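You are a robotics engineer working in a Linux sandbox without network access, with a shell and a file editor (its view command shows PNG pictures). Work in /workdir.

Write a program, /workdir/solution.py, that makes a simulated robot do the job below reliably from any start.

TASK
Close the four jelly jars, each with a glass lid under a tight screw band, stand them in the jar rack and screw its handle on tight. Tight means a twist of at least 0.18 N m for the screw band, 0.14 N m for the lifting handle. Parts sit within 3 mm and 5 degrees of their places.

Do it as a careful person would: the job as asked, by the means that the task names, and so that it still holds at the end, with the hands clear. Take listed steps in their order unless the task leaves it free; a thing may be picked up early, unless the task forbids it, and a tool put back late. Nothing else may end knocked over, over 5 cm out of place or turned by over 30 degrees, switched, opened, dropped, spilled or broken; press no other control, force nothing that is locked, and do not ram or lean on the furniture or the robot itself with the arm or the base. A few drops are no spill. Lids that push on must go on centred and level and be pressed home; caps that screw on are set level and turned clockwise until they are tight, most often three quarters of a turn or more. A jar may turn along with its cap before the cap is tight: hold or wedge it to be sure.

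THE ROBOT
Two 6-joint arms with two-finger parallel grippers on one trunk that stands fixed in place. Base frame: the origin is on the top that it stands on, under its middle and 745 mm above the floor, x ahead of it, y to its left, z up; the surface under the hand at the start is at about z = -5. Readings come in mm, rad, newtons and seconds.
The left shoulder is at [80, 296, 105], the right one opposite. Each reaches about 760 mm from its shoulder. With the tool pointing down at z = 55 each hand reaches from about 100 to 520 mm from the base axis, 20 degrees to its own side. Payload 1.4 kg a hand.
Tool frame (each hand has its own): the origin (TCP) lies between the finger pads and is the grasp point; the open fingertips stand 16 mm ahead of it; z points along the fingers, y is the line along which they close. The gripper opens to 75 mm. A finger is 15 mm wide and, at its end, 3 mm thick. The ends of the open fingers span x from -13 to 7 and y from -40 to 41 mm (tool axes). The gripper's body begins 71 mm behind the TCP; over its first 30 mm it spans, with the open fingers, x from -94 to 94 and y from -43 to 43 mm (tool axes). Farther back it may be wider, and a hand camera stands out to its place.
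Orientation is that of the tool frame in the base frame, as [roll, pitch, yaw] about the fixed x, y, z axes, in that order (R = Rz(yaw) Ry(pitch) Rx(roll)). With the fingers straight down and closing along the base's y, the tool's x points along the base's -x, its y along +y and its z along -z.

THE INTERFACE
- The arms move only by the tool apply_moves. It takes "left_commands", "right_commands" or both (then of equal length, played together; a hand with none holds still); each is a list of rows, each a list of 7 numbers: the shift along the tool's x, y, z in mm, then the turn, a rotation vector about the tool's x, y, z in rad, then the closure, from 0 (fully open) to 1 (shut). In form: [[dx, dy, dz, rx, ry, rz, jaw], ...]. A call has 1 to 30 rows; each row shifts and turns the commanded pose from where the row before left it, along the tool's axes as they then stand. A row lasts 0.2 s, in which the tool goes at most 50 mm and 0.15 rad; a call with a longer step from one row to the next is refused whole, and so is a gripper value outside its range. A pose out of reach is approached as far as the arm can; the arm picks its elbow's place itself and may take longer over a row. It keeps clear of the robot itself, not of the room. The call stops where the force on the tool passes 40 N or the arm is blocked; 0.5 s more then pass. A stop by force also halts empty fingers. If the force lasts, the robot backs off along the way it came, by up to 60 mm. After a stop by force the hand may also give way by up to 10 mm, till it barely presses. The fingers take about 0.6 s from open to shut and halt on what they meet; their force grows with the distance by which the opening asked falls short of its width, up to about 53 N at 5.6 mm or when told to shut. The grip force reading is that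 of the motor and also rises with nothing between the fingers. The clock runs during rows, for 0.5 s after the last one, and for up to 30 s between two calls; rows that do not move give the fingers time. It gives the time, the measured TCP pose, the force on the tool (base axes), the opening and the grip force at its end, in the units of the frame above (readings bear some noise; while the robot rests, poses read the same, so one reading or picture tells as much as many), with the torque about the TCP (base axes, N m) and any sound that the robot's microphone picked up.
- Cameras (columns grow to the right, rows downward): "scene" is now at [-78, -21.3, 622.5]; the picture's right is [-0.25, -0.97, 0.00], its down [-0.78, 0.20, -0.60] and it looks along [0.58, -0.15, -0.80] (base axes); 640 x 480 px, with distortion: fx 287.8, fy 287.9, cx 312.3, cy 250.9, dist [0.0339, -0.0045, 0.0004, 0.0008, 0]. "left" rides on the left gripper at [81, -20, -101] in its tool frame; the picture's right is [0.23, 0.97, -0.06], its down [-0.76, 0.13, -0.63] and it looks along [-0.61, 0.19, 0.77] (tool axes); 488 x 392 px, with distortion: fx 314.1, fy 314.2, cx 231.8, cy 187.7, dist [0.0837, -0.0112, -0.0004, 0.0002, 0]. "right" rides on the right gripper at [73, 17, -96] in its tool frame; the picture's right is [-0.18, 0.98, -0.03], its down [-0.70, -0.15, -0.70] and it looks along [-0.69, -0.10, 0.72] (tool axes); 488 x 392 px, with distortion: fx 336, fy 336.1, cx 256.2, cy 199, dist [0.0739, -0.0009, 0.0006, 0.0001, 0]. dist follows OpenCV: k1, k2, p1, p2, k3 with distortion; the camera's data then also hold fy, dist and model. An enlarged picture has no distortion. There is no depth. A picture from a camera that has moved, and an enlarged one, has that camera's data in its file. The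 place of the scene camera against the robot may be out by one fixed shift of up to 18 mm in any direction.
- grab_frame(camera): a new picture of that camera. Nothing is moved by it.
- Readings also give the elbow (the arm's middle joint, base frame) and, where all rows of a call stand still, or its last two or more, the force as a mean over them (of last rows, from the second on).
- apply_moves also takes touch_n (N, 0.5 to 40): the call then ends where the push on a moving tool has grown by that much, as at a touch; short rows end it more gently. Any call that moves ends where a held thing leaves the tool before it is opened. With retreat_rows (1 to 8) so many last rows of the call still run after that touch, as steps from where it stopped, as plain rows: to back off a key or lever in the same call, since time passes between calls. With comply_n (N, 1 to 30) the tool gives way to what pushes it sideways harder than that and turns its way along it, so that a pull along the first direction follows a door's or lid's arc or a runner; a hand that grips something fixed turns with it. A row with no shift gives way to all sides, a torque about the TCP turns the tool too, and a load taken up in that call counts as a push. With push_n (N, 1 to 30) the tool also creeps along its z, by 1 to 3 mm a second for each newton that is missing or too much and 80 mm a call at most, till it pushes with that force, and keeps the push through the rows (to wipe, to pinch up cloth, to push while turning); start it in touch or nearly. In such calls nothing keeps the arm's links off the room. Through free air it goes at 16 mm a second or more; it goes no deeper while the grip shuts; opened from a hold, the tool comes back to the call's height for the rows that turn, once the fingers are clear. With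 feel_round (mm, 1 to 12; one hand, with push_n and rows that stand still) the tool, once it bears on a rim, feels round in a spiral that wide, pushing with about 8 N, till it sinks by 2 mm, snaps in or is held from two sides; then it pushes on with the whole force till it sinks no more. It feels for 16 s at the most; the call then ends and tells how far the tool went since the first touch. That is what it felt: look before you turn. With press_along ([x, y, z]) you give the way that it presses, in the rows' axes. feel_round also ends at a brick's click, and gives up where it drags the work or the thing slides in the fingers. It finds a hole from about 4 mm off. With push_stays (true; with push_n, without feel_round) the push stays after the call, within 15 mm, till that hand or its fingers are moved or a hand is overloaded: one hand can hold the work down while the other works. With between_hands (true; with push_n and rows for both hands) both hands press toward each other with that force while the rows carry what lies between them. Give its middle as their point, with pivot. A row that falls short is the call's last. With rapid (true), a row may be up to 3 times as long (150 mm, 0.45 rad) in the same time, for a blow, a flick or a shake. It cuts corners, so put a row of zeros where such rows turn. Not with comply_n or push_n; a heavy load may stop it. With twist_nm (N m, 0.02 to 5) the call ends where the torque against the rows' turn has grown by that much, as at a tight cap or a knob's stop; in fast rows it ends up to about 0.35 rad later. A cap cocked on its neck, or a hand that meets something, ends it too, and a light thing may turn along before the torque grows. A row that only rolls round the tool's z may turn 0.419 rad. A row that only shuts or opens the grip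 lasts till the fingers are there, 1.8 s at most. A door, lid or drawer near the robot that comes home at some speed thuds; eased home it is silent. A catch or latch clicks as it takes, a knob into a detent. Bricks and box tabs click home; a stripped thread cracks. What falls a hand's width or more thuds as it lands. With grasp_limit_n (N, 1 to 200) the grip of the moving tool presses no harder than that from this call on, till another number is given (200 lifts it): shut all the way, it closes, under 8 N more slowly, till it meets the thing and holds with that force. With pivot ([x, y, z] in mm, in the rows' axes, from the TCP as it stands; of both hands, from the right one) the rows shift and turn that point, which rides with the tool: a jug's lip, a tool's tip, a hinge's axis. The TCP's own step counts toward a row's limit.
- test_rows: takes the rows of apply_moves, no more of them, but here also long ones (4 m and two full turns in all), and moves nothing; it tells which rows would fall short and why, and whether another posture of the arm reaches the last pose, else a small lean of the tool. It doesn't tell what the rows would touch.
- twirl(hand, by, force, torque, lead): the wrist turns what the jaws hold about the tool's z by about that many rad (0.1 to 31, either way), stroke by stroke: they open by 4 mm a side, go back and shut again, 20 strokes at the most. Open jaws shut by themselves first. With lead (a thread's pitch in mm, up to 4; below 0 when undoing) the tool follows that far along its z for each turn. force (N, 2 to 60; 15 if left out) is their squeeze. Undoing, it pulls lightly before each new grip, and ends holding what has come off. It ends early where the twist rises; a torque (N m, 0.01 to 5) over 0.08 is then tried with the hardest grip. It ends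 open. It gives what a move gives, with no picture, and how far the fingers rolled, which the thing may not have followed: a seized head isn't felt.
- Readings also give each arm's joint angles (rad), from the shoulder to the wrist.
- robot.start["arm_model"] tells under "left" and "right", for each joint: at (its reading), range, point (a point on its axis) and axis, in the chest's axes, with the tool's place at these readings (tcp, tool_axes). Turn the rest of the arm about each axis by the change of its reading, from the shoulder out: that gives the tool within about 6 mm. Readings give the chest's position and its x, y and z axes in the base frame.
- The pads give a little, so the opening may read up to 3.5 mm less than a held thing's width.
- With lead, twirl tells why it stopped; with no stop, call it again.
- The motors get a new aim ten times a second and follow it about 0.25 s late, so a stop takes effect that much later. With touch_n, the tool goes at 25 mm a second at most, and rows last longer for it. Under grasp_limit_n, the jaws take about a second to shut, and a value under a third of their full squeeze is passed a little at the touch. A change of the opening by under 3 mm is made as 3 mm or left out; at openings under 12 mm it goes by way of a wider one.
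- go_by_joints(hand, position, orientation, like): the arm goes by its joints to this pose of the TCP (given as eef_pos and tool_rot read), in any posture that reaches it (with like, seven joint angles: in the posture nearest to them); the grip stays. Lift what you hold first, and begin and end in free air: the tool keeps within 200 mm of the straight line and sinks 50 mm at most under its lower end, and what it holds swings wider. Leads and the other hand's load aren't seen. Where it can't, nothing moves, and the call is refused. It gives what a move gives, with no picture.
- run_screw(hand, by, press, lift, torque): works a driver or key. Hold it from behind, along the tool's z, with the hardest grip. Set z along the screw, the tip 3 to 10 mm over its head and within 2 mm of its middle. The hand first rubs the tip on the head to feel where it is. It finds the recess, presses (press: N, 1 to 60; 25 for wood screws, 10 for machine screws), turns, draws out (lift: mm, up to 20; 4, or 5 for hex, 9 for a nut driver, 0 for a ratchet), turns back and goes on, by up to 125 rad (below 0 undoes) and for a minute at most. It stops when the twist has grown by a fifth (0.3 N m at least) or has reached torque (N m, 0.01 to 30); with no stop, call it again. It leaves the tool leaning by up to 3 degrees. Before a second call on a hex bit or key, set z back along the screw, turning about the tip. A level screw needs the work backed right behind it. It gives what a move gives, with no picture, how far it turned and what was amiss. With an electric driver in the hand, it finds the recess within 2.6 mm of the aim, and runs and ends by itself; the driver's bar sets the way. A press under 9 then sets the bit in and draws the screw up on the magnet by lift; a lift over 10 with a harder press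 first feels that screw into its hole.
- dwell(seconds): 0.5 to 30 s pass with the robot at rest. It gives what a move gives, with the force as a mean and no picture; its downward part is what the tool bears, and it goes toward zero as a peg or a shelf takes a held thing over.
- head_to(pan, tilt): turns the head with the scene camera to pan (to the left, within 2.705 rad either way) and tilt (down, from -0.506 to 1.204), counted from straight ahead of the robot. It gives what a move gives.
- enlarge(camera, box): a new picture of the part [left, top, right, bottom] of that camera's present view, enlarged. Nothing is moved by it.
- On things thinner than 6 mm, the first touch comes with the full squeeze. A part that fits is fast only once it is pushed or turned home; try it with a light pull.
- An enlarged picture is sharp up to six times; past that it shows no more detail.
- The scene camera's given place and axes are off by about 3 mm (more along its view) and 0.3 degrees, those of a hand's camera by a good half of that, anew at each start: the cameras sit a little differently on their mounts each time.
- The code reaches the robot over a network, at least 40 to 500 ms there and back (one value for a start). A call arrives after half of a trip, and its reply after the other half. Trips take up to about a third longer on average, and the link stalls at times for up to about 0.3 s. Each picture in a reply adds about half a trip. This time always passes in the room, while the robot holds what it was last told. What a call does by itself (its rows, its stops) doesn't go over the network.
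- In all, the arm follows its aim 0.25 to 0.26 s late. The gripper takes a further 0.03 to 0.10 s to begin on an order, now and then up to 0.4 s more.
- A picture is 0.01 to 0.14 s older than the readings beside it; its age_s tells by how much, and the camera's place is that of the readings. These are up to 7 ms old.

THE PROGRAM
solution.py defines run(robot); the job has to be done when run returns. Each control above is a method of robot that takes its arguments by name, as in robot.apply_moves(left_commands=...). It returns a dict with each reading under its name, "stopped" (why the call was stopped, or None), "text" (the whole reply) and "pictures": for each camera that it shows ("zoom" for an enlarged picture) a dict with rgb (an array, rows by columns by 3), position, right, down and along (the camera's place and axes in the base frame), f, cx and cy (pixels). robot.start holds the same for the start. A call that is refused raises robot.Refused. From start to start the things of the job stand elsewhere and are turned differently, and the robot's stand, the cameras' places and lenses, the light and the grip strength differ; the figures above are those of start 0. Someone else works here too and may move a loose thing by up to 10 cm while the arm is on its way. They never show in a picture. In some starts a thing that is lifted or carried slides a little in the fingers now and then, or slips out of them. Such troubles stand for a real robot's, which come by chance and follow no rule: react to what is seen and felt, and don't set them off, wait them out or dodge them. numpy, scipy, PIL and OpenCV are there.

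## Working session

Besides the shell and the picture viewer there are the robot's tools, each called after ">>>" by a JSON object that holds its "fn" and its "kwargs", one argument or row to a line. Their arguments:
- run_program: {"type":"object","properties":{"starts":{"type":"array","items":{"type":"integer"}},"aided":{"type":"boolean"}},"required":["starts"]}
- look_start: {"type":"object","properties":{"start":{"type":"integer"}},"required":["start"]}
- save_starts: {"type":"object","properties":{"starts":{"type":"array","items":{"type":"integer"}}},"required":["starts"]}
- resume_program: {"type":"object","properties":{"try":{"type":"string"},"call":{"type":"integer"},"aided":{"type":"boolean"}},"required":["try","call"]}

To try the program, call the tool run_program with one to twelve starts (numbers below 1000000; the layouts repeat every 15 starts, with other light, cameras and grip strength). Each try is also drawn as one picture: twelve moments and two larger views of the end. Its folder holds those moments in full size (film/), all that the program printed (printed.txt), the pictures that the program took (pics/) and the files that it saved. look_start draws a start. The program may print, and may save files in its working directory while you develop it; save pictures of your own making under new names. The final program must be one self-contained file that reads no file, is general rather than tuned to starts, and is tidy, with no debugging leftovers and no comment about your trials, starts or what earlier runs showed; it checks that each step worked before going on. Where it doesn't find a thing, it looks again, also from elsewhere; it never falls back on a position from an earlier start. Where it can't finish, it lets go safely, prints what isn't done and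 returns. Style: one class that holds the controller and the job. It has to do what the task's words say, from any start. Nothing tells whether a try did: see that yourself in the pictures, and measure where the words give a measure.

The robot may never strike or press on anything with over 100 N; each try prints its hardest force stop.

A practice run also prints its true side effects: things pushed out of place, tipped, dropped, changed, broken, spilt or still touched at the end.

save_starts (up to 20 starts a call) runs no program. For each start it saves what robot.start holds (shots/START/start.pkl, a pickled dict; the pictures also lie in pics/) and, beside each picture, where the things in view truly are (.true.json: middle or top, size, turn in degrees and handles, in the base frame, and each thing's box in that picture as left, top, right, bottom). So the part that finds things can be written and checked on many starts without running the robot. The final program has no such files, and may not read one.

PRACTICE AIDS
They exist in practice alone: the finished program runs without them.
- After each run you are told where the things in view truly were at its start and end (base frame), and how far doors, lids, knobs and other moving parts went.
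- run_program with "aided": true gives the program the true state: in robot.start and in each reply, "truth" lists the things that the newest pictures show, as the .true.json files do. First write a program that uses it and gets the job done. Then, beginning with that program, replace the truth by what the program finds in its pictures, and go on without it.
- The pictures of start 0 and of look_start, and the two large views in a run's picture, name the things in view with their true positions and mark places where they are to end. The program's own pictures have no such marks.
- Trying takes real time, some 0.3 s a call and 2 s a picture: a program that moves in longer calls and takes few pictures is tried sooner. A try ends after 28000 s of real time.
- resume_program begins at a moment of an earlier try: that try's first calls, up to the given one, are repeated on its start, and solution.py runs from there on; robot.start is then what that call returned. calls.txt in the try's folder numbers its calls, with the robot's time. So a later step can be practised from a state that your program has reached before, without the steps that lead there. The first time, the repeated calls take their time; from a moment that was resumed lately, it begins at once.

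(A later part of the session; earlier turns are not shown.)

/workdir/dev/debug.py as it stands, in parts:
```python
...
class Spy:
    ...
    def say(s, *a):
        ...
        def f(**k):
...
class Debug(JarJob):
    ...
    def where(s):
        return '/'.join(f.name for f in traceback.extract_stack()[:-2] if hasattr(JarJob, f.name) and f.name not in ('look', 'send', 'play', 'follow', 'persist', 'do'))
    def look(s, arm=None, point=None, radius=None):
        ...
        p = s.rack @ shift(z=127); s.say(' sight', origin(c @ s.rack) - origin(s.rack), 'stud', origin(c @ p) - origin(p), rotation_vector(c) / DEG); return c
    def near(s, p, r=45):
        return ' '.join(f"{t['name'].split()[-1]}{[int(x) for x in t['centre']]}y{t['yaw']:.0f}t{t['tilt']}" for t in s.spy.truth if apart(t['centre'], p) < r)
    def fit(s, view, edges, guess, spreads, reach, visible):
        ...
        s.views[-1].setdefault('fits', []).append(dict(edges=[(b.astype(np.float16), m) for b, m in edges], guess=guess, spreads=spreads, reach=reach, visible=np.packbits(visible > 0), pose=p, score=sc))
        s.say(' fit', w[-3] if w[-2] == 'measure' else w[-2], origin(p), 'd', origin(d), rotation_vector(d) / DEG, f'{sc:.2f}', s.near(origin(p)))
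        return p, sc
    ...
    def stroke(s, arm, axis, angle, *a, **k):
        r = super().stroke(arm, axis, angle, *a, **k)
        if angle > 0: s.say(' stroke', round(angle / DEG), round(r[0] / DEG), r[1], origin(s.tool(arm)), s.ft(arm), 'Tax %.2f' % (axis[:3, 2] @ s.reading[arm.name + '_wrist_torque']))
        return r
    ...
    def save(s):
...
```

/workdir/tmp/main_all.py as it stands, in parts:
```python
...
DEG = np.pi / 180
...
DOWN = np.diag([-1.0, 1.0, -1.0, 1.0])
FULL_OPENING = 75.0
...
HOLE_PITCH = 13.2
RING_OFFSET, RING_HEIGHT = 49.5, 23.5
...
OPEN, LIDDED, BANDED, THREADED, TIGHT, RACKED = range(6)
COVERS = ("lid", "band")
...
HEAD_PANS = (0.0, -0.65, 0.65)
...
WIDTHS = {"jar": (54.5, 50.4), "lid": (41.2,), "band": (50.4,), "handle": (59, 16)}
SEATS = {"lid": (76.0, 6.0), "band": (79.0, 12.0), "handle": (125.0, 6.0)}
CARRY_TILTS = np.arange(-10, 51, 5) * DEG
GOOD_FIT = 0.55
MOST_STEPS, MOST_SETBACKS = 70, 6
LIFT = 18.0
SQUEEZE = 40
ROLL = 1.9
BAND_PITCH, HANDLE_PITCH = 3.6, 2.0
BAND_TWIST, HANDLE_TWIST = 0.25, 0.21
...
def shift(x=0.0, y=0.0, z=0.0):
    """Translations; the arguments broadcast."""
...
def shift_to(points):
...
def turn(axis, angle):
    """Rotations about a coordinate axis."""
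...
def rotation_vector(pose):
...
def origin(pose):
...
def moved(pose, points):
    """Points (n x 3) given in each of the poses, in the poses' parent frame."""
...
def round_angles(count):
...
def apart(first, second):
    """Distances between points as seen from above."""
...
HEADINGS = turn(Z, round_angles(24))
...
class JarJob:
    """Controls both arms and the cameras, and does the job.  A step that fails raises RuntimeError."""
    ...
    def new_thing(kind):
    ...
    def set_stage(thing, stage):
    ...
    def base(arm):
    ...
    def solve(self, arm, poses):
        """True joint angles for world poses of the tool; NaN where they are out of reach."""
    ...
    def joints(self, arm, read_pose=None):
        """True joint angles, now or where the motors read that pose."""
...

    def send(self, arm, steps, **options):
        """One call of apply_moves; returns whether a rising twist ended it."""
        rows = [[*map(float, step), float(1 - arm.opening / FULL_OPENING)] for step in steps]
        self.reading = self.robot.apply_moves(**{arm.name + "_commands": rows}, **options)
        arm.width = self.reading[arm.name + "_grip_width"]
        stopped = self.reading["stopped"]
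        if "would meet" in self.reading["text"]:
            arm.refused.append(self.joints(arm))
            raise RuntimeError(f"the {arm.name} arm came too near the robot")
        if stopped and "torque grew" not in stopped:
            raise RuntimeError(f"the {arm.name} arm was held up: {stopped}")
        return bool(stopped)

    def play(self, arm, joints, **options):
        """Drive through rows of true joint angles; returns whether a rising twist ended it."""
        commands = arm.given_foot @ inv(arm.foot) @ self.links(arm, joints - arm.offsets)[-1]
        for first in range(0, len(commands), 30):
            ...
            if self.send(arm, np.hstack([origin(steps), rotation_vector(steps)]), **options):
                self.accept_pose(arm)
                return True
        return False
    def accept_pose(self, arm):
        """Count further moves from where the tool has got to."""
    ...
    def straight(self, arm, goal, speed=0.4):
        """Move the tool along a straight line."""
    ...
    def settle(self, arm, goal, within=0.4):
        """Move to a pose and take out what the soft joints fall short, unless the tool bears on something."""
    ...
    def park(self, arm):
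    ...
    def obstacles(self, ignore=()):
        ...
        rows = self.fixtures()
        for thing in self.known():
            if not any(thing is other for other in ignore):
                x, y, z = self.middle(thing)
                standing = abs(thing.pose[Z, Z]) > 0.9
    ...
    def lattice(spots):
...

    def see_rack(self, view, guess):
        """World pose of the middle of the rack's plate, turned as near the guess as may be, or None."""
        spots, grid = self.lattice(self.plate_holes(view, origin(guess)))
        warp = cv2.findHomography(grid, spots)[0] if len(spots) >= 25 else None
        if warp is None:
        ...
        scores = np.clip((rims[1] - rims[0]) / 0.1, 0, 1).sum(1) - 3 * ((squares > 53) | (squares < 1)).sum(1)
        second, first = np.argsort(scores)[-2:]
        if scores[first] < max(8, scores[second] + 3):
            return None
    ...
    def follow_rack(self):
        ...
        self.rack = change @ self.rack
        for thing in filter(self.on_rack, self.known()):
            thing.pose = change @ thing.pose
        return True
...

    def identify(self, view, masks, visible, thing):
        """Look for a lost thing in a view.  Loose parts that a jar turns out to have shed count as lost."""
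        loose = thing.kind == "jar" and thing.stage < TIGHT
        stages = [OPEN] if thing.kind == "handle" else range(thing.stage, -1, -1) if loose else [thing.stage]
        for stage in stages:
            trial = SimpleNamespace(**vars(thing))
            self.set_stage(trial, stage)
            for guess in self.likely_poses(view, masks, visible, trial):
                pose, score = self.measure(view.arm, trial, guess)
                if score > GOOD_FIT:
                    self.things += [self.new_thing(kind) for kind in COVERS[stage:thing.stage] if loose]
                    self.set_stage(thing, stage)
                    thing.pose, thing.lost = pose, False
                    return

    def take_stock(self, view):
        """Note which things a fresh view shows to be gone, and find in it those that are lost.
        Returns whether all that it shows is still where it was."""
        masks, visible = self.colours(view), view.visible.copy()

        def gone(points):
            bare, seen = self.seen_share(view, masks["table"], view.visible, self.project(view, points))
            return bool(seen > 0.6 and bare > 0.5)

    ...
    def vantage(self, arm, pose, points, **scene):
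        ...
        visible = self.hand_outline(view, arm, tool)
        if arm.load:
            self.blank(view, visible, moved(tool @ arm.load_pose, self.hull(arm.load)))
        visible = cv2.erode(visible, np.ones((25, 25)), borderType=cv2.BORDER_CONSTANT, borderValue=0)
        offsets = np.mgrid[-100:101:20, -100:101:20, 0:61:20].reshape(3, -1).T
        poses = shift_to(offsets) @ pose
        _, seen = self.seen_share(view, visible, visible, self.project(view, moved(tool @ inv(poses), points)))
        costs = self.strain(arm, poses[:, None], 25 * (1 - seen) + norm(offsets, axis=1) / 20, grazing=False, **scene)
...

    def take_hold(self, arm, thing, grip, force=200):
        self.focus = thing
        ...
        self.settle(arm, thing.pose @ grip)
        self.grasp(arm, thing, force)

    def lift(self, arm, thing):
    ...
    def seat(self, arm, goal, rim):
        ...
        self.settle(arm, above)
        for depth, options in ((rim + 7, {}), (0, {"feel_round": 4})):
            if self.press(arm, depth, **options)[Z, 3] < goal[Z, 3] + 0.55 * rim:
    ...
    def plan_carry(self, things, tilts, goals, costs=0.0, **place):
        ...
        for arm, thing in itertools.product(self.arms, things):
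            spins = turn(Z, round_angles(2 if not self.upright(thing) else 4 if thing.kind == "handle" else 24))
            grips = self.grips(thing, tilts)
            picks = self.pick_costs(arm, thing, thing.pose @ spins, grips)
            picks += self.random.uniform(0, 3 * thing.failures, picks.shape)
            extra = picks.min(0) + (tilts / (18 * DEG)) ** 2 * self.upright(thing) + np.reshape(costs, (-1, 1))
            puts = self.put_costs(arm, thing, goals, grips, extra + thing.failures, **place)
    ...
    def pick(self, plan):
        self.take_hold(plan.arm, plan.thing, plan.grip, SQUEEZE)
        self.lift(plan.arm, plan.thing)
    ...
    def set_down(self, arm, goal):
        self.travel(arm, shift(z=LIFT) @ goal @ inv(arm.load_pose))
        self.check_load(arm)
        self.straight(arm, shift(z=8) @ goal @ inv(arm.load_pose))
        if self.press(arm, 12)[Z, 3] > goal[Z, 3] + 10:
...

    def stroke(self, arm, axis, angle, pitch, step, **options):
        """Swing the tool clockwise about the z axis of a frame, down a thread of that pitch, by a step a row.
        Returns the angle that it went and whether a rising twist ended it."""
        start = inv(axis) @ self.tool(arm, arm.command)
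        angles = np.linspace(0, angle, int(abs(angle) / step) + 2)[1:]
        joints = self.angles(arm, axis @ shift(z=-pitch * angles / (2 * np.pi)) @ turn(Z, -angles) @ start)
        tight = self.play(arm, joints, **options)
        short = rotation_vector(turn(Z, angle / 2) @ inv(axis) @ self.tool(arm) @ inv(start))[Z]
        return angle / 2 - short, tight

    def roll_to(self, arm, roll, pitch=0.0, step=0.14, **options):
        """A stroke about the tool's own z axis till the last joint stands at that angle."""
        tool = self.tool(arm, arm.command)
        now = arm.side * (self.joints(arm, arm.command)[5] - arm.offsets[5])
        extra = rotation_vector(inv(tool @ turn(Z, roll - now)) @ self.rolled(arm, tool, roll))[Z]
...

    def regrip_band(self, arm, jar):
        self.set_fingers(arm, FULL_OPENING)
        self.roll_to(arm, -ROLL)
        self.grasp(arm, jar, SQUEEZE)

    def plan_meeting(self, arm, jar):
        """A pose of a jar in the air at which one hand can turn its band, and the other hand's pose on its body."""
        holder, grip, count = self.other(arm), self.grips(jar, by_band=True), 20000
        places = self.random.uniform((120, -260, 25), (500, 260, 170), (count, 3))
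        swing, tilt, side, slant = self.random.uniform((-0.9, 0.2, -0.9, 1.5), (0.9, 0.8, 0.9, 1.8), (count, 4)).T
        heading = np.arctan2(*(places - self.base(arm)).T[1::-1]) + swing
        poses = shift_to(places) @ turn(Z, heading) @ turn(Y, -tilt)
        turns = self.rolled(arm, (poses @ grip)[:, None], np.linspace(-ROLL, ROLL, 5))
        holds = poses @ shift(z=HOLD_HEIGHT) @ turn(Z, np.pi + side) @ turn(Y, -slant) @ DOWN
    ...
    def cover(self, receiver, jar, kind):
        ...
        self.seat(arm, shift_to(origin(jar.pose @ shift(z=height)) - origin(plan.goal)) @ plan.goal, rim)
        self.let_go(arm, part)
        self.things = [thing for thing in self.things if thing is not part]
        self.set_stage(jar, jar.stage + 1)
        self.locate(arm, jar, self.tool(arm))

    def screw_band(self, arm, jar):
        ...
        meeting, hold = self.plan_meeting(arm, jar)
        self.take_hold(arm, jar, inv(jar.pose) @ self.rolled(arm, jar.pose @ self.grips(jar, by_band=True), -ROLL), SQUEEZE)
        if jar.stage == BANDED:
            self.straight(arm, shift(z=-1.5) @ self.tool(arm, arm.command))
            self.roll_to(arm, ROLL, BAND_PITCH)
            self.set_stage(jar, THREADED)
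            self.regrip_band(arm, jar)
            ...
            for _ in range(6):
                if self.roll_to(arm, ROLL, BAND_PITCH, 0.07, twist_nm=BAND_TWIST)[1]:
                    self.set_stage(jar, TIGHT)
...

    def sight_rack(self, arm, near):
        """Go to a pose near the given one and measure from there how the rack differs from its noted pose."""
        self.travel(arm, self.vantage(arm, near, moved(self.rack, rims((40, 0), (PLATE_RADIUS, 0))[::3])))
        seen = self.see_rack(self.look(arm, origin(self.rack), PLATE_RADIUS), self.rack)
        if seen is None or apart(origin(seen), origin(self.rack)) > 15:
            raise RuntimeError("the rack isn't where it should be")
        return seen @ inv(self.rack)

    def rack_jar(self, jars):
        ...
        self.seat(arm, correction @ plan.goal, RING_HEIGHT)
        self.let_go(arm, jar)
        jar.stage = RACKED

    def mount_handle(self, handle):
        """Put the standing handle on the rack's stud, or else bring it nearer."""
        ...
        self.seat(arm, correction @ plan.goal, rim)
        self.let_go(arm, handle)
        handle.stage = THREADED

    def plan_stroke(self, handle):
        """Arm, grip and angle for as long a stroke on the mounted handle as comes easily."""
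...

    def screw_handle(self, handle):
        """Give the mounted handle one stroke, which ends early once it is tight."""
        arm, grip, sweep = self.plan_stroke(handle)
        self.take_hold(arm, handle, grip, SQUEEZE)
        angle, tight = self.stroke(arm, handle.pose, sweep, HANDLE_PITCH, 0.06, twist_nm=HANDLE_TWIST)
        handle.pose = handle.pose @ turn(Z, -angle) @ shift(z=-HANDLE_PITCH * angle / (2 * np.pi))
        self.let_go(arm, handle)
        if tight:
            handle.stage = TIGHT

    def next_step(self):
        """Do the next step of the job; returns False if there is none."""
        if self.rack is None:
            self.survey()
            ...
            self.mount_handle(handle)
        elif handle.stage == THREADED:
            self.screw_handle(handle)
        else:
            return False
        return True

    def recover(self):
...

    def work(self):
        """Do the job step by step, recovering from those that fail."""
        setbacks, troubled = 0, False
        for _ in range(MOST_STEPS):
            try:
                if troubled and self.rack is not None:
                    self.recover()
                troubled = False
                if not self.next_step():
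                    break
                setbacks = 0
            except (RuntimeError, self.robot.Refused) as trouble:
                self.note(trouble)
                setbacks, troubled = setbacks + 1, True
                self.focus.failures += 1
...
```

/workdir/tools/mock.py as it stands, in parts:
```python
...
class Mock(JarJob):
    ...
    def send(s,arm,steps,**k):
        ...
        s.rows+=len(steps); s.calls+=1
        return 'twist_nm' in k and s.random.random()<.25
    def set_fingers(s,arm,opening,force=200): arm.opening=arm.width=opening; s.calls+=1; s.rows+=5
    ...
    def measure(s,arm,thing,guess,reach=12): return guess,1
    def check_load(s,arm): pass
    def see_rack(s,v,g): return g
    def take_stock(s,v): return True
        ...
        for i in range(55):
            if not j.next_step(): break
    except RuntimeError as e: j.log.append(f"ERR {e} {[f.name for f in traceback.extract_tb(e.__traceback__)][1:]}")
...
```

```bash
cd /workdir/tools; python mv.py 022_start36 545 557 | cut -c1-190; python mv.py 022_start36 324 335 | cut -c1-190;  grep 'fit set_down' ../runs/022_start36/log.txt | cut -c1-110; python fits.py 022_start36:486,546,563,671,717 022_start16:92
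```

```text
545 l se_jar/screw_band/travel [271.6  24.4 132.8] lag [-1.6  3.5 -3. ] [1.1 1.5 0.1] F [2.5, -1.4, -2.7] T [0.1, 0.01, 0.02] 51.0 z [0.01, -0.43, -0.9]
547 r se_jar/screw_band/travel [266.4 -59.2 101. ] lag [2.  0.5 0.5] [-0.3 -0.2  0.1] F [0.3, -0.6, 2.2] T [0.0, 0.04, -0.05] 74.8 z [0.12, 0.92, -0.37]
548 r rew_band/settle/straight [272.4  -0.1  77.7] lag [ 0.1 -0.1  1.6] [ 0.9 -0.5 -0.3] F [-1.9, -2.1, -0.6] T [-0.03, -0.02, 0.03] 74.8 z [0.12, 0.92, -0.37]
549 r rew_band/settle/straight [273.2  -0.1  76.6] lag [ 0.8 -0.1  0.5] [ 0.2  0.  -0. ] F [0.3, 0.1, 1.5] T [-0.05, 0.02, 0.07] 74.8 z [0.12, 0.92, -0.37]
550 r /grasp/grasp/set_fingers [272.2   0.1  76.2] lag [-0.2  0.1  0.1] [-0.1 -0.   0.1] F [1.2, 1.8, 0.0] T [0.03, 0.14, 0.02] 55.0 z [0.12, 0.92, -0.37]
551 l nd/roll_to/stroke/stroke [273.4  27.6 133.3] lag [ 0.2  7.1 -1.4] [ 2.1  1.7 -0.1] F [-3.3, 4.4, -7.5] T [0.06, -0.07, 0.12] 51.0 z [0.01, -0.42, -0.91]
552 l nd/roll_to/stroke/stroke [272.4  26.8 130.8] lag [-0.9  6.9 -2.9] [1.2 1.1 0.7] F [4.7, -2.0, -1.5] T [0.27, 0.15, 0.02] 51.0 z [0.01, -0.43, -0.9]
553 l /regrip_band/set_fingers [272.7  21.7 134.6] lag [-0.5  1.8  0.8] [0.8 0.5 0.8] F [0.3, -0.2, -1.1] T [0.05, 0.02, 0.02] 75.0 z [0.01, -0.44, -0.9]
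554 l nd/roll_to/stroke/stroke [273.5  18.3 135.9] lag [ 0.3 -1.7  2.1] [ 0.1 -0.3  0.3] F [-0.6, 1.0, -1.1] T [-0.03, -0.02, -0.03] 75.0 z [0.01, -0.46, -0.89]
555 l /grasp/grasp/set_fingers [272.7  19.1 135.7] lag [-0.5 -0.9  1.9] [-0.1 -0.4  0.3] F [1.4, -0.8, 0.5] T [0.0, -0.03, 0.01] 50.2 z [0.01, -0.46, -0.89]
556 l nd/roll_to/stroke/stroke [269.4  29.3 131. ] lag [-3.8  9.9 -1.5] [2.8 1.4 0.1] F [-1.5, 5.4, 0.1] T [0.08, 0.04, 0.06] 50.2 z [-0.0, -0.41, -0.91]
557 l nd/roll_to/stroke/stroke [273.   31.6 130. ] lag [-0.9 12.2 -0.1] [ 7.1  2.5 66.1] F [-2.0, 2.5, 1.2] T [-0.06, -0.15, -0.12] 50.2 z [0.02, -0.39, -0.92]
324 r rew_band/settle/straight [315.  232.8 100.2] lag [-0.5  0.5 -0.9] [-0.  -0.2  0.1] F [0.4, 0.8, 0.8] T [0.01, -0.02, 0.01] 75.0 z [-0.34, 0.91, -0.23]
325 r rew_band/settle/straight [315.6 232.2  99.8] lag [ 0.1 -0.1 -1.3] [-0.6  0.4  0.4] F [2.0, 3.9, 0.1] T [0.0, 0.01, -0.03] 75.0 z [-0.33, 0.91, -0.23]
326 r /grasp/grasp/set_fingers [315.6 231.7  99.7] lag [ 0.2 -0.6 -1.5] [0.1 0.3 0.2] F [-2.1, -1.7, 0.2] T [0.16, 0.04, 0.02] 55.2 z [-0.34, 0.91, -0.23]
327 l nd/roll_to/stroke/stroke [306.5 252.5 159.2] lag [ 0.5  3.8 -2. ] [-0.1  1.5  0.2] F [-2.1, -2.1, -6.1] T [0.16, -0.01, 0.08] 50.8 z [0.18, -0.3, -0.94]
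328 l nd/roll_to/stroke/stroke [303.3 250.6 157.9] lag [-2.9  2.3 -2.1] [0.4 0.5 0.4] F [2.8, -0.7, 0.8] T [-0.01, 0.19, -0.01] 50.8 z [0.17, -0.32, -0.93]
329 l /regrip_band/set_fingers [304.1 250.1 158.6] lag [-2.1  1.8 -1.4] [0.3 0.4 0.4] F [-1.1, -0.1, -1.4] T [0.02, 0.06, 0.03] 74.8 z [0.18, -0.32, -0.93]
330 l nd/roll_to/stroke/stroke [307.4 249.9 160.1] lag [1.3 1.6 0. ] [-0.4  0.1 -0.3] F [2.0, 0.9, 0.9] T [0.03, -0.03, -0.01] 74.8 z [0.19, -0.33, -0.93]
331 l /grasp/grasp/set_fingers [305.7 248.7 160.2] lag [-0.4  0.4  0.1] [ 0.1 -0.  -0.2] F [-1.0, 0.6, 0.1] T [-0.11, 0.08, -0.02] 51.0 z [0.18, -0.33, -0.93]
332 l nd/roll_to/stroke/stroke [304.  250.8 157.9] lag [-2.4  2.9 -0.9] [0.6 0.8 1.4] F [-0.7, -0.6, -0.1] T [-0.21, 0.05, 0.02] 51.0 z [0.17, -0.31, -0.93]
333 l r/screw_band/set_fingers [304.  250.8 157.9] lag [0. 0. 0.] [0. 0. 0.] F [-1.3, -0.1, -0.4] T [-0.09, 0.06, 0.02] 51.0 z [0.17, -0.31, -0.93]
334 r r/screw_band/set_fingers [319.2 230.6  96.7] lag [ 3.8 -1.6 -4.5] [ 0.7  1.3 -0.2] F [0.0, -0.9, -0.9] T [0.03, -0.03, -0.02] 75.0 z [-0.32, 0.92, -0.24]
335 r _jar/screw_band/straight [339.3 172.2 113.1] lag [-0.6  1.1  0.7] [-1.3 -0.1  1. ] F [2.0, 2.1, 0.3] T [-0.02, -0.01, -0.02] 75.0 z [-0.32, 0.92, -0.23]
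[113 219]  fit set_down [173.7 -19.9  36.7] d [-1.3  0.3  0.6] [-0.2 -0.5  0. ] 1.00 lid[183, -15, 18]y-157t0
[242 472]  fit set_down [235.4 125.2  94.6] d [-3.7  0.1  9.4] [-0.8  0.6 -0. ] 0.88 lid[248, 129, 88]y96t1 ja
[338 656]  fit set_down [353.9 152.6  95.3] d [-4.4  0.1  7.4] [-0.7 -0.2 -0. ] 0.89 jar[366, 154, 46]y132t0 l
[356 687]  fit set_down [140.7 611.5  63. ] d [-1.2  0.6  3.6] [ 0.1  3.1 -0.1] 0.72 jar[154, 610, 53]y-104t1
[449 867]  fit set_down [140.4 611.7  92.2] d [-2.4  0.2  8. ] [-0.2  1.3 -0. ] 0.89 lid[154, 616, 86]y34t2 ja
[468 904]  fit set_down [256.4  16.8  57.6] d [0.9 1.4 0.6] [ 0.3 -0.4 -0.1] 0.61 jar[264, 20, 47]y66t3
[563 1093]  fit set_down [173.1   3.3  92. ] d [-4.  -0.8 11.8] [-0.7 -7.7 -0.1] 0.77 lid[187, 4, 82]y-143t1 j
[592 1134]  fit set_down [257.7 548.9  34.6] d [0.2 0.3 1.3] [-0.1 -0.2  0.1] 0.94 handle[283, 558, 24]y-60t99
[610 1164]  fit set_down [228.7 583.8  61. ] d [0.4 0.3 1.5] [0.1 0.1 0.2] 0.94 handle[239, 588, 40]y-150t15
```

View /workdir/tmp/m.png

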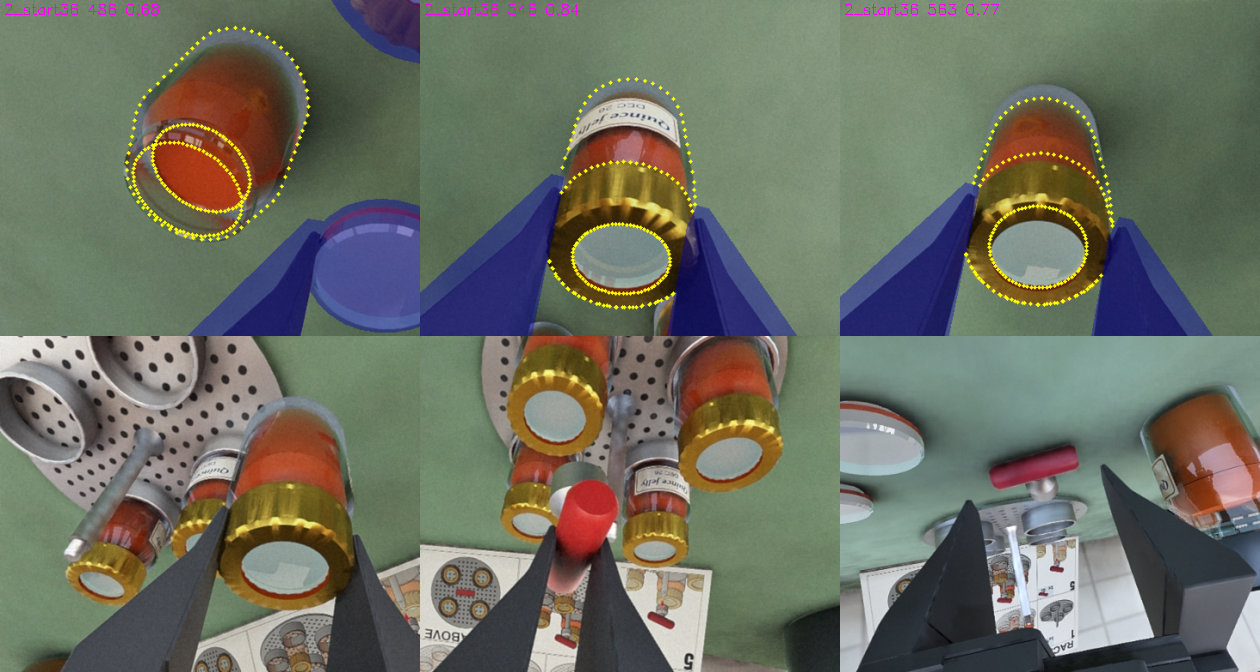

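```bash
cd /workdir/tools; python - <<'E'
from ed import *
# A: stops
method('send','''
    def send(self, arm, steps, **options):
        """One call of apply_moves; returns whether a rising twist ended it."""
        rows = [[*map(float, step), float(1 - arm.opening / FULL_OPENING)] for step in steps]
        self.reading = self.robot.apply_moves(**{arm.name + "_commands": rows}, **options)
        arm.width = self.reading[arm.name + "_grip_width"]
        stopped = self.reading["stopped"]
        if "would meet" in self.reading["text"]:
            arm.refused.append(self.joints(arm))
            raise RuntimeError(f"the {arm.name} arm came too near the robot")
        if stopped:
            self.accept_pose(arm)
            if "torque grew" not in stopped and "feel_round" not in options:
                raise RuntimeError(f"the {arm.name} arm was held up: {stopped}")
        return bool(stopped)
''')
ed("""                self.accept_pose(arm)
                return True""","""                return True""")
# C
ed("""            return bool(seen > 0.6 and bare > 0.5)""","""            steep = view.pose[Z, 3] > 0.45 * apart(points.mean(0), origin(view.pose))
            return bool(steep and seen > 0.6 and bare > 0.5)""")
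# D
ed('''    def see_rack(self, view, guess):
        """World pose of the middle of the rack's plate, turned as near the guess as may be, or None."""''',
'''    def see_rack(self, view, guess, close=False):
        """World pose of the middle of the rack's plate, turned as near the guess as may be, or None.
        If the guess is likely to be close, a few holes that agree with it will do."""''')
ed("if len(spots) >= 25 else None","if len(spots) >= (12 if close else 25) else None")
ed("""        second, first = np.argsort(scores)[-2:]
""","""        expected = moved(inv(guess), np.insert(spots, 2, guess[Z, 3], axis=1))
        agreement = np.abs(np.sqrt(squares) * HOLE_PITCH - norm(expected, axis=1)).max(1) < 0.45 * HOLE_PITCH
        scores += 12 * (close & agreement)
        second, first = np.argsort(scores)[-2:]
""")
ed("""PLATE_RADIUS), self.rack)
""","""PLATE_RADIUS), self.rack, close=True)
""")
ed("        return seen @ inv(self.rack)","        return shift_to(origin(seen) - origin(self.rack))")
ed("measure from there how the rack differs from its noted pose","measure from there how far the rack is from its noted place")
E
python - <<'E'
from off import *
for d in ('022_start16','022_start22','022_start36'):
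    L=loadrun(d)
    for v in L['views']:
        if v['where'].endswith('sight_rack'):
            j,w=restore(L,v); sp=j.plate_holes(w,origin(j.rack)); p=j.see_rack(w,j.rack,True)
            print(d,v['n'],len(sp),len(j.lattice(sp)[0]),None if p is None else (origin(p)-origin(j.rack),rotation_vector(p@inv(j.rack))/DEG))
        if v['where'].endswith('mount_handle/check_load'):
            j,w=restore(L,v); f=v['fits'][0]; a=w.arm; T={kindof(t):t for t in v['truth']}
            print('  handle',origin(f['pose']@a.load_pose@shift(z=21))-origin(j.rack),origin(f['guess']@a.load_pose@shift(z=21))-origin(j.rack),np.subtract(T['handle']['centre'],T['rack']['centre']),T['handle']['tilt'])
L=loadrun('022_start22'); j,w=restore(L,L['views'][-1]); t=[t for t in j.known('jar') if t.stage==0][0]; a=j.arms[0]; print(origin(t.pose),j.base(a),np.sort(apart(j.clutter,origin(t.pose)))[:3])
T=np.arange(20,91,5); print(dict(zip(T.tolist(),[j.pick_costs(a,t,t.pose@HEADINGS,j.grips(t,np.array([x])*DEG)).min().round(1).item() for x in T])))
E
```

```text
022_start16 194 74 74 (array([1.  , 0.89, 0.61]), array([ 0.13, -0.05, -0.15]))
022_start16 215 73 72 (array([0.58, 0.34, 0.52]), array([ 0.03, -0.11,  0.03]))
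022_start16 236 69 69 (array([-2.65,  0.36, -0.43]), array([ 0.06,  0.12, -0.2 ]))
022_start16 257 32 32 (array([ 0.35, -1.93,  0.64]), array([-0.13, -0.12,  0.  ]))
022_start16 279 38 37 (array([0.45, 0.87, 0.38]), array([ 0.06, -0.13, -0.01]))
  handle [-78.82 -17.63 164.98] [-80.51 -19.32 166.57] [-78. -18. 105.] 1
022_start22 141 68 68 (array([-0.16,  1.08,  0.97]), array([0.17, 0.16, 0.03]))
022_start22 160 72 72 (array([-1.08,  0.24,  0.43]), array([-0.07,  0.15, -0.02]))
022_start22 181 46 43 (array([-0.58, -0.24, -0.14]), array([0.16, 0.15, 0.09]))
022_start36 628 77 77 (array([ 0.08,  0.68, -0.46]), array([ 0.12, -0.05, -0.14]))
022_start36 651 70 69 (array([ 0.6 , -0.74,  0.42]), array([-0.13,  0.04,  0.09]))
022_start36 671 74 74 (array([ 0.46,  0.95, -0.32]), array([ 0.35, -0.17, -0.16]))
022_start36 694 49 49 (array([ 0.15, -0.35, -0.18]), array([ 0.03, -0.01, -0.03]))
022_start36 717 24 24 (array([0.03, 0.5 , 0.14]), array([-0.05, -0.17,  0.07]))
  handle [-61.37 -40.91 165.85] [-61.82 -39.96 166.36] [-59. -40. 105.] 3
[546.63 511.91   3.4 ] [ 75.65 283.41  97.37] [15.62 18.4  23.44]
{20: inf, 25: inf, 30: inf, 35: inf, 40: inf, 45: inf, 50: inf, 55: inf, 60: inf, 65: inf, 70: inf, 75: inf, 80: inf, 85: inf, 90: inf}
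```

```bash
cd /workdir/tools; python - <<'E'
from ed import *
ed("""        for thing in self.known():
            self.clutter = self.clutter[apart(self.clutter, self.middle(thing)) > 75]
""","")
ed("""                    thing.pose, thing.lost = pose, False
""","""                    if thing.pose is None:
                        self.clutter = self.clutter[apart(self.clutter, origin(pose)) > 75]
                    thing.pose, thing.lost = pose, False
""")
ed("CARRY_TILTS = np.arange(-10, 51, 5) * DEG","CARRY_TILTS = np.arange(-10, 66, 5) * DEG")
ed("MOST_STEPS, MOST_SETBACKS = 70, 6","MOST_STEPS, MOST_SETBACKS = 110, 6")
ed("BAND_PITCH, HANDLE_PITCH = 3.6, 2.0","BAND_PITCH, HANDLE_PITCH = 3.6, 1.25")
ed("""            spins = turn(Z, round_angles(2 if not self.upright(thing) else 4 if thing.kind == "handle" else 24))
""","""            spins = HEADINGS[::12 if not self.upright(thing) else 6 if thing.kind == "handle" else 1]
""")
ed("""            picks += self.random.uniform(0, 3 * thing.failures, picks.shape)
""","""            hides_nut = (thing.kind == "handle") * np.abs(spins[:, X, Y, None])
            picks += 6 * hides_nut + self.random.uniform(0, 3 * thing.failures, picks.shape)
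""")
# state updates before letting go
ed("""        self.let_go(arm, part)
        self.things = [thing for thing in self.things if thing is not part]
        self.set_stage(jar, jar.stage + 1)
""","""        self.things = [thing for thing in self.things if thing is not part]
        self.set_stage(jar, jar.stage + 1)
        self.let_go(arm, part)
""")
ed("""        self.let_go(arm, jar)
        jar.stage = RACKED
""","""        jar.stage = RACKED
        self.let_go(arm, jar)
""")
ed("""        self.let_go(arm, handle)
        handle.stage = THREADED
""","""        handle.stage = THREADED
        self.let_go(arm, handle)
""")
ed("""        self.let_go(arm, handle)
        if tight:
            handle.stage = TIGHT
""","""        if tight:
            handle.stage = TIGHT
        self.let_go(arm, handle)
""")
E
python - <<'E'
from off import *
L=loadrun('022_start22'); j,w=restore(L,L['views'][-1]); t=[t for t in j.known('jar') if t.stage==0][0]; a=j.arms[0]; C=j.clutter; j.clutter=C[apart(C,origin(t.pose))>75]
T=np.arange(20,91,5); print(dict(zip(T.tolist(),[j.pick_costs(a,t,t.pose@HEADINGS,j.grips(t,np.array([x])*DEG)).min().round(1).item() for x in T])))
j2,w=restore(L,L['views'][-2]); im=bgr(w); dots(j,w,im,C[:,:3]*(1,1,0),(0,0,255),2); dots(j,w,im,j.clutter[:,:3]*(1,1,0),(0,255,255),2); cv2.imwrite('/workdir/tmp/m.png',cv2.resize(im[:300,120:560],None,fx=1.6,fy=1.6))
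E
```

```text
{20: inf, 25: inf, 30: 6.0, 35: 1.9, 40: 0.1, 45: 0.1, 50: 0.1, 55: 0.8, 60: 8.5, 65: inf, 70: inf, 75: inf, 80: inf, 85: inf, 90: inf}
```

View /workdir/tmp/m.png

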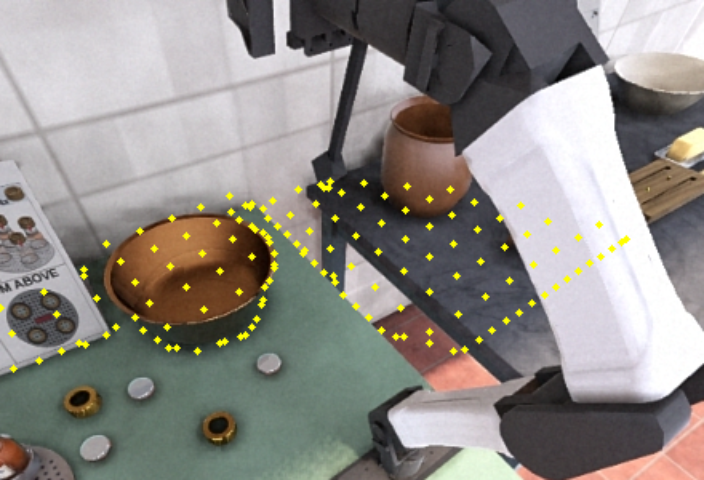

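```bash
cd /workdir/tools; python - <<'E'
from ed import *
method('identify','''
    def identify(self, view, masks, visible, thing):
        """Look for a lost thing in a view.  Loose parts that a jar turns out to have shed count as lost."""
        if self.on_rack(thing) and not view.arm:
            thing.lost = self.measure(None, thing, thing.pose)[1] < GOOD_FIT
        loose = thing.kind == "jar" and thing.stage < TIGHT
        stages = [OPEN] if thing.kind == "handle" else range(thing.stage, -1, -1) if loose else [thing.stage]
        for stage in stages if thing.lost else []:
            trial = SimpleNamespace(**vars(thing))
            self.set_stage(trial, stage)
            for guess in self.likely_poses(view, masks, visible, trial):
                pose, score = self.measure(view.arm, trial, guess)
                if score > GOOD_FIT:
                    self.things += [self.new_thing(kind) for kind in COVERS[stage:thing.stage] if loose]
                    self.clutter = self.clutter[apart(self.clutter, origin(pose)) > 75]
                    self.set_stage(thing, stage)
                    thing.pose, thing.lost = pose, False
                    return
''')
ed("""        for thing in filter(self.on_rack, self.known()):
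            thing.pose = change @ thing.pose""","""        for thing in filter(self.on_rack, self.things):
            thing.pose, thing.lost = change @ thing.pose, False""")
method('check_load','''
    def see_load(self, arm, spreads, reach):
        """Measure where the load is against the tool; returns whether it was seen."""
        thing, pose = arm.load, self.tool(arm) @ arm.load_pose
        view = self.look(arm, origin(pose @ shift(z=thing.height / 2)), np.hypot(thing.radius, thing.height / 2) + 8)
        tool = view.pose @ inv(arm.mount)
        edges = [(moved(arm.load_pose, body), mix) for body, mix in self.edges(thing)]
        slid, score = self.fit(view, edges, tool, spreads, reach, view.visible)
        if score > FAIR_FIT:
            arm.load_pose = inv(tool) @ slid @ arm.load_pose
        return score > FAIR_FIT

    def check_load(self, arm):
        if not self.see_load(arm, (4, 1, 3, 0.7, 3, 0.7), 6):
            raise RuntimeError(f"a {arm.load.kind} has slipped in the {arm.name} hand")
''')
ed("GOOD_FIT = 0.55","GOOD_FIT, FAIR_FIT = 0.55, 0.38")
ed("""        self.travel(arm, shift(z=LIFT) @ goal @ inv(arm.load_pose))
        self.check_load(arm)
""","""        self.travel(arm, shift(z=LIFT) @ goal @ inv(arm.load_pose))
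        self.see_load(arm, (5, 1, 5, 0.7, 4, 0.7), 8)
""")
method('regrip_band','''
    def regrip_band(self, arm, jar):
        """Turn the open hand back and grip the band anew.  A jar in the air sags when left to the other hand."""
        self.set_fingers(arm, FULL_OPENING)
        self.roll_to(arm, -ROLL)
        if arm.load:
            tool, grip = self.tool(arm), self.grips(jar, by_band=True)
            arm.load_pose = inv(tool) @ shift(z=-5) @ tool @ inv(grip)
            self.see_load(arm, (5, 5, 6, 1, 1, 0.1), 9)
            way, arm.load_pose = origin(tool @ arm.load_pose @ grip) - origin(tool), inv(grip)
            self.settle(arm, shift_to(way) @ tool, 1.0)
        self.grasp(arm, jar, SQUEEZE)
''')
ed("""((rim + 7, {}), (0, {"feel_round": 4}))""","""((rim + 7, {}), (0, {"feel_round": 5}), (0, {}))""")
ed('''"handle": (125.0, 6.0)}''','''"handle": (123.7, 6.0)}''')
ed("""            if arm.load:
                self.put_aside(arm, arm)
""","""            if arm.load:
                raised = shift(z=RING_HEIGHT) @ self.tool(arm)
                if np.isfinite(self.solve(arm, raised)).all():
                    self.straight(arm, raised, 0.25)
                self.put_aside(arm, arm)
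""")
E
sed -i 's/    def check_load(s,arm): pass/    def see_load(s,*a): return True/; s/def see_rack(s,v,g)/def see_rack(s,v,g,close=0)/' mock.py
cat > ../solution.py <<'E'
import numpy as np
from scipy.spatial.transform import Rotation as R
def run(robot):
    h='left'; r=robot.start; R0=R.from_euler('xyz',r[h+'_tool_rot']); handle=r[h+'_grip_width']<30
    ax=R0.inv().apply([0,0,-1.]) if handle else np.array([0,0,1.]); W=R0.apply(ax)
    def yaw():
        T=robot.grab_frame(camera=h)['truth']; p=np.array(r[h+'_eef_pos'])
        return [(t['name'][-3:],t['yaw']) for t in T if np.linalg.norm(np.array(t['centre'])-p)<(45 if handle else 70) and 'lid' not in t['name'] or handle and 'rack' in t['name']]
    def show(c,y=False):
        snd=[l for l in r['text'].split('\n') if 'sound' in l.lower() or 'crack' in l]
        print(c,'%.1f'%np.degrees((R.from_euler('xyz',r[h+'_tool_rot'])*R0.inv()).as_rotvec()@W),'%.2f'%(W@r[h+'_wrist_torque']),yaw() if y else '',(r['stopped'] or '')[:90],*snd)
    show(0,True)
    for tw in (.25,.25):
        r=robot.apply_moves(left_commands=[[0,0,0,*map(float,ax*.06),1]]*10,twist_nm=tw); show(f'tw{tw}',True)
    for k in range(1,22):
        r=robot.apply_moves(left_commands=[[0,0,0,*map(float,ax*np.radians(1 if k<9 else 2)),1]]+[[0]*6+[1]]*3); show(k,k%2==0)
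E
```

```text
(no output)
```

>>> {"fn": "resume_program", "kwargs": {
  "try": "022_start36",
  "call": 236,
  "aided": true
}}

```text
start 36: the program ran to its end; ended at 493 s after 36 calls; force stops 0; side effects: jr jar1 is still touched; jr band1 is still touched; picture: runs/023_start36/film.png
truly, at the start (base frame, mm): jar rack middle [265.0, 339.0, 61.0], turned -82.0 degrees; quince jelly jar middle [264.0, 627.0, 37.0], turned -78.0 degrees; glass lid middle [361.0, 69.0, 3.0], turned 171.0 degrees; quince jelly jar middle [50.0, 578.0, 37.0], turned 41.0 degrees; glass lid middle [198.0, -73.0, 3.0], turned -158.0 degrees; quince jelly jar middle [129.0, 814.0, 37.0], turned 171.0 degrees; glass lid middle [296.0, 21.0, 3.0], turned -23.0 degrees; quince jelly jar middle [180.0, 722.0, 37.0], turned -103.0 degrees; glass lid middle [374.0, -64.0, 3.0], turned -37.0 degrees; screw band middle [118.0, 49.0, 6.0], turned -139.0 degrees; screw band middle [249.0, 131.0, 6.0], turned 44.0 degrees; screw band middle [340.0, 202.0, 6.0], turned -99.0 degrees; screw band middle [117.0, 141.0, 6.0], turned -62.0 degrees; lifting handle middle [248.0, 547.0, 6.0], turned -4.0 degrees; leaflet middle [598.0, 398.0, 128.0], turned -69.0 degrees; copper preserving pan middle [674.0, -55.0, 49.0], turned -62.0 degrees
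truly, at the end (base frame, mm): jar rack middle [265.0, 339.0, 61.0], turned -82.0 degrees; quince jelly jar middle [264.0, 627.0, 37.0], turned -78.0 degrees; glass lid middle [217.0, 197.0, 151.0], turned 147.0 degrees; quince jelly jar middle [226.0, 188.0, 110.0], turned -85.0 degrees; glass lid middle [182.0, -13.0, 3.0], turned -157.0 degrees; quince jelly jar middle [129.0, 814.0, 37.0], turned 171.0 degrees; glass lid middle [296.0, 21.0, 3.0], turned -23.0 degrees; quince jelly jar middle [253.0, 763.0, 37.0], turned -104.0 degrees; screw band middle [118.0, 49.0, 6.0], turned -139.0 degrees; screw band middle [218.0, 196.0, 151.0], turned -134.0 degrees; screw band middle [340.0, 202.0, 6.0], turned -99.0 degrees; screw band middle [117.0, 141.0, 6.0], turned -62.0 degrees; lifting handle middle [248.0, 547.0, 6.0], turned -4.0 degrees; leaflet middle [598.0, 398.0, 128.0], turned -69.0 degrees
0 0.0 0.04 [('jar', -82.0), ('and', -126.0)] stopped in row 19 (left hand): the torque grew by the amount asked; the commanded pose is 
tw0.25 0.9 0.07 [('jar', -83.0), ('and', -128.0)] stopped in row 3 (left hand): the torque grew by the amount asked; the commanded pose is n
tw0.25 1.9 0.02 [('jar', -83.0), ('and', -129.0)] stopped in row 3 (left hand): the torque grew by the amount asked; the commanded pose is n
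1 2.0 -0.02  
2 2.5 -0.13 [('jar', -83.0), ('and', -129.0)] 
3 2.7 -0.26  
4 2.8 -0.34 [('jar', -83.0), ('and', -129.0)] 
5 3.5 -0.46  
6 4.0 -0.54 [('jar', -84.0), ('and', -130.0)] 
7 4.7 -0.62  
8 5.3 -0.68 [('jar', -85.0), ('and', -131.0)] 
9 6.4 -0.83  
10 8.9 -0.72 [('jar', -85.0), ('and', -132.0)] 
11 11.0 -0.81  
12 12.9 -0.74 [('jar', -85.0), ('and', -133.0)] 
13 14.2 -0.87  
14 17.6 -0.63 [('jar', -85.0), ('and', -134.0)] 
15 20.8 -0.43  
16 23.1 -0.38 [('jar', -85.0), ('and', -134.0)] 
17 25.3 -0.31  
18 27.2 -0.34 [('jar', -85.0), ('and', -134.0)] 
19 28.5 -0.45  
20 30.5 -0.55 [('jar', -85.0), ('and', -134.0)] 
21 32.0 -0.54
```

```bash
cd /workdir/tools
python - <<'E'
from ed import *
method('stroke','''
    def stroke(self, arm, axis, angle, pitch, step, **options):
        """Swing the tool clockwise about the z axis of a frame, down a thread of that pitch, by a step a row.
        Returns whether a rising twist ended it."""
        start = inv(axis) @ self.tool(arm, arm.command)
        angles = np.linspace(0, angle, int(abs(angle) / step) + 2)[1:]
        joints = self.angles(arm, axis @ shift(z=-pitch * angles / (2 * np.pi)) @ turn(Z, -angles) @ start)
        return self.play(arm, joints, **options)

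    def tighten(self, arm, axis, angle, pitch, twist):
        """A stroke that ends at a twist; returns whether it did and a slow second try meets that twist again."""
        return (self.stroke(arm, axis, angle, pitch, 0.065, twist_nm=twist)
                and self.stroke(arm, axis, 12 * DEG, 0.0, 0.02, twist_nm=twist))
''')
method('roll_to','''
    def roll_to(self, arm, roll):
        """Axis and angle of the stroke about the tool's own z that brings the last joint to that angle."""
        tool = self.tool(arm, arm.command)
        now = arm.side * (self.joints(arm, arm.command)[5] - arm.offsets[5])
        extra = rotation_vector(inv(tool @ turn(Z, roll - now)) @ self.rolled(arm, tool, roll))[Z]
        return tool @ DOWN, roll - now + extra
''')
ed("        self.roll_to(arm, -ROLL)\n","        self.stroke(arm, *self.roll_to(arm, -ROLL), 0.0, 0.14)\n")
ed("            self.roll_to(arm, ROLL, BAND_PITCH)\n","            self.stroke(arm, *self.roll_to(arm, ROLL), BAND_PITCH, 0.14)\n")
ed("if self.roll_to(arm, ROLL, BAND_PITCH, 0.07, twist_nm=BAND_TWIST)[1]:","if self.tighten(arm, *self.roll_to(arm, ROLL), BAND_PITCH, BAND_TWIST):")
method('screw_handle','''
    def screw_handle(self, handle):
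        """Give the mounted handle one stroke, which ends early once it is tight."""
        arm, grip, sweep = self.plan_stroke(handle)
        self.take_hold(arm, handle, grip)
        if self.tighten(arm, handle.pose, sweep, HANDLE_PITCH, HANDLE_TWIST):
            handle.stage = TIGHT
        handle.pose = handle.pose @ turn(Z, rotation_vector(inv(handle.pose) @ self.tool(arm) @ inv(grip))[Z])
        self.let_go(arm, handle)
''')
ed("def take_hold(self, arm, thing, grip, force=200):","def take_hold(self, arm, thing, grip):")
ed("        self.grasp(arm, thing, force)\n","        self.grasp(arm, thing, SQUEEZE)\n")
ed("plan.thing, plan.grip, SQUEEZE)","plan.thing, plan.grip)")
ed("-ROLL), SQUEEZE)","-ROLL))")
method('recover','''
    def clear_hands(self):
        """Set down whatever a hand still holds and fold the arms away."""
        for arm in sorted(self.arms, key=lambda arm: bool(arm.load)):
            if arm.load and not self.holds(arm, arm.load):
                arm.load.lost, arm.load = True, None
            if arm.load:
                raised = shift(z=RING_HEIGHT) @ self.tool(arm)
                if np.isfinite(self.solve(arm, raised)).all():
                    self.straight(arm, raised, 0.25)
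                self.put_aside(arm, arm)
            self.set_fingers(arm, FULL_OPENING)
            self.park(arm)

    def recover(self):
        """Clear the hands and see anew where everything is."""
        self.clear_hands()
        self.follow_rack()
        for pan in HEAD_PANS:
            self.take_stock(self.turn_head(pan))

    def attempt(self, action):
        """Returns whether an action went through."""
        try:
            action()
        except (RuntimeError, self.robot.Refused) as trouble:
            self.note(trouble)
            self.focus.failures += 1
            return False
        return True

    def put_down_here(self):
        """As a last resort, lower what a hand holds till it bears on whatever is under it, and let go."""
        for arm in self.arms:
            if arm.load:
                for _ in range(5):
                    self.press(arm, 40)
                self.let_go(arm, arm.load)

    def undone(self):
        """What is still to do, in words."""
        stages = [thing.stage for thing in self.things if thing.kind == "jar"]
        handle = next(thing for thing in self.things if thing.kind == "handle")
        counts = {"jar(s) not closed tight": sum(stage < TIGHT for stage in stages),
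                  "jar(s) not in the rack": sum(stage < RACKED for stage in stages),
                  "handle not screwed on tight": int(handle.stage < TIGHT)}
        return ", ".join(f"{count} {words}" for words, count in counts.items() if count)
''')
method('work','''
    def work(self):
        """Do the job step by step, recovering from those that fail, and leave the hands empty and clear."""
        setbacks = 0
        for _ in range(MOST_STEPS):
            if not self.undone() or setbacks > MOST_SETBACKS:
                break
            ready = not setbacks or self.rack is None or self.attempt(self.recover)
            setbacks = 0 if ready and self.attempt(self.next_step) else setbacks + 1
        if self.rack is not None and not self.attempt(self.clear_hands):
            self.attempt(self.put_down_here)
            self.attempt(self.clear_hands)
        print(f"Not done: {self.undone()}." if self.undone() else "Four jars closed and racked, handle tight.")
''')
ed('''        """Do the next step of the job; returns False if there is none."""\n''','')
ed("""        elif handle.stage == THREADED:
            self.screw_handle(handle)
        else:
            return False
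        return True
""","""        else:
            self.screw_handle(handle)
""")
ed("""        r = super().stroke(arm, axis, angle, *a, **k)
        if angle > 0: s.say(' stroke', round(angle / DEG), round(r[0] / DEG), r[1],""","""        b = inv(axis) @ s.tool(arm); r = super().stroke(arm, axis, angle, *a, **k); went = angle / 2 - rotation_vector(turn(Z, angle / 2) @ inv(axis) @ s.tool(arm) @ inv(b))[Z]
        if angle > 0: s.say(' stroke', round(angle / DEG), round(went / DEG), r,""")
ed("s.say(' fit', w[-3] if w[-2] == 'measure' else w[-2],","s.say(' fit', [x for x in w if x not in ('fit', 'measure', 'see_load', 'check_load')][-1],")
ed("'persist', 'do'))","'attempt', 'work'))")
ed("""    def near(s, p, r=45):""","""    def let_go(s, arm, thing):
        super().let_go(arm, thing)
        if thing.stage == RACKED: s.measure(arm, thing, thing.pose)
    def near(s, p, r=45):""")
E
sed -i 's/            if not j.next_step(): break/            if not j.undone(): break\n            j.next_step()/; s/s.random.random()<.25/s.random.random()<.5/' mock.py
cat > ../dev/final_run.py <<'E'

def run(robot):
    JarJob(robot).work()
E
cat > ../dev/x_run.py <<'E'
def probe(j):
    h=j.known('handle')[0]; j.turn_head(np.arctan2(h.pose[Y,3],h.pose[X,3]+80)/2)
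    for t in j.known(): j.measure(None,t,t.pose)
    arm,grip,_=j.plan_stroke(h); j.take_hold(arm,h,grip); out=[]
    def yaws(): j.look(arm); return [t['yaw'] for t in j.spy.truth if t['name'] in('lifting handle','jar rack')]
    a=yaws()
    for k in range(9):
        JarJob.stroke(j,arm,h.pose,DEG*(k>0),0,1); j.send(arm,np.zeros((2,6))); out.append(round(float(j.reading[arm.name+'_wrist_torque'][2]),2))
        if abs(out[-1]-out[0])>.25: break
    j.say('PROBE',a,yaws(),out); j.let_go(arm,h); j.park(arm)
def run(robot):
    j=Debug(robot); j.spy.most=9
    try:
        j.work()
        if not j.undone(): probe(j)
    except Exception as e: print('ERR',e); j.say(traceback.format_exc())
    finally: j.save(); print([t.stage for t in j.things if t.kind in('jar','handle')], round(time.time()-j.spy.t0))
E
(python mock.py '[7]' & python mock.py '[0]'; wait) | cut -c1-500; bash build.sh x_run; df -h /workdir | tail -1; du -sh ../runs/022_start36
```

```text
0 Rl10:0 Rb10:0 M[166  39  38]35 Lj>10:4 Rl0:0 Rb5:0 M[ 240 -112   51]29 Rj>40:10 Rl5:0 Rb5:0 M[ 296 -222   80]21 Lj>10:14 Rl5:0 Rb10:0 M[280 -24  65]22 M[ 290 -237   87]28 Lh>64:11 Rj30:3 Rj20:2 Lj20:1 Rj10:0 Rh25:2 rS70/45 ERR a straight move is out of the right arm's reach ['next_step', 'screw_handle', 'let_go', 'straight'] | sim 1037s cpu 26s jar z/tilt [169.   1.]
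7 Ll0:0 Lb0:0 M[266 201  83]16 Lj>10:6 Rl5:0 Rb5:0 M[211  25  62]25 Lj>40:13 Ll5:0 Lb5:0 M[409 241  93]17 M[123  86  64]28 Lj>10:7 Rl>5:8 Ll5:0 Lb10:0 M[247 207  63]17 M[292 154  74]18 Lh>59:8 Lj5:0 Lj5:0 Lj0:0 Lj5:0 Lh15:1 lS70/30 lS70/25 | sim 1266s cpu 35s jar z/tilt [157.   0.]
/dev/vda        252G  2.8G   79G   4% /
112M	../runs/022_start36
```

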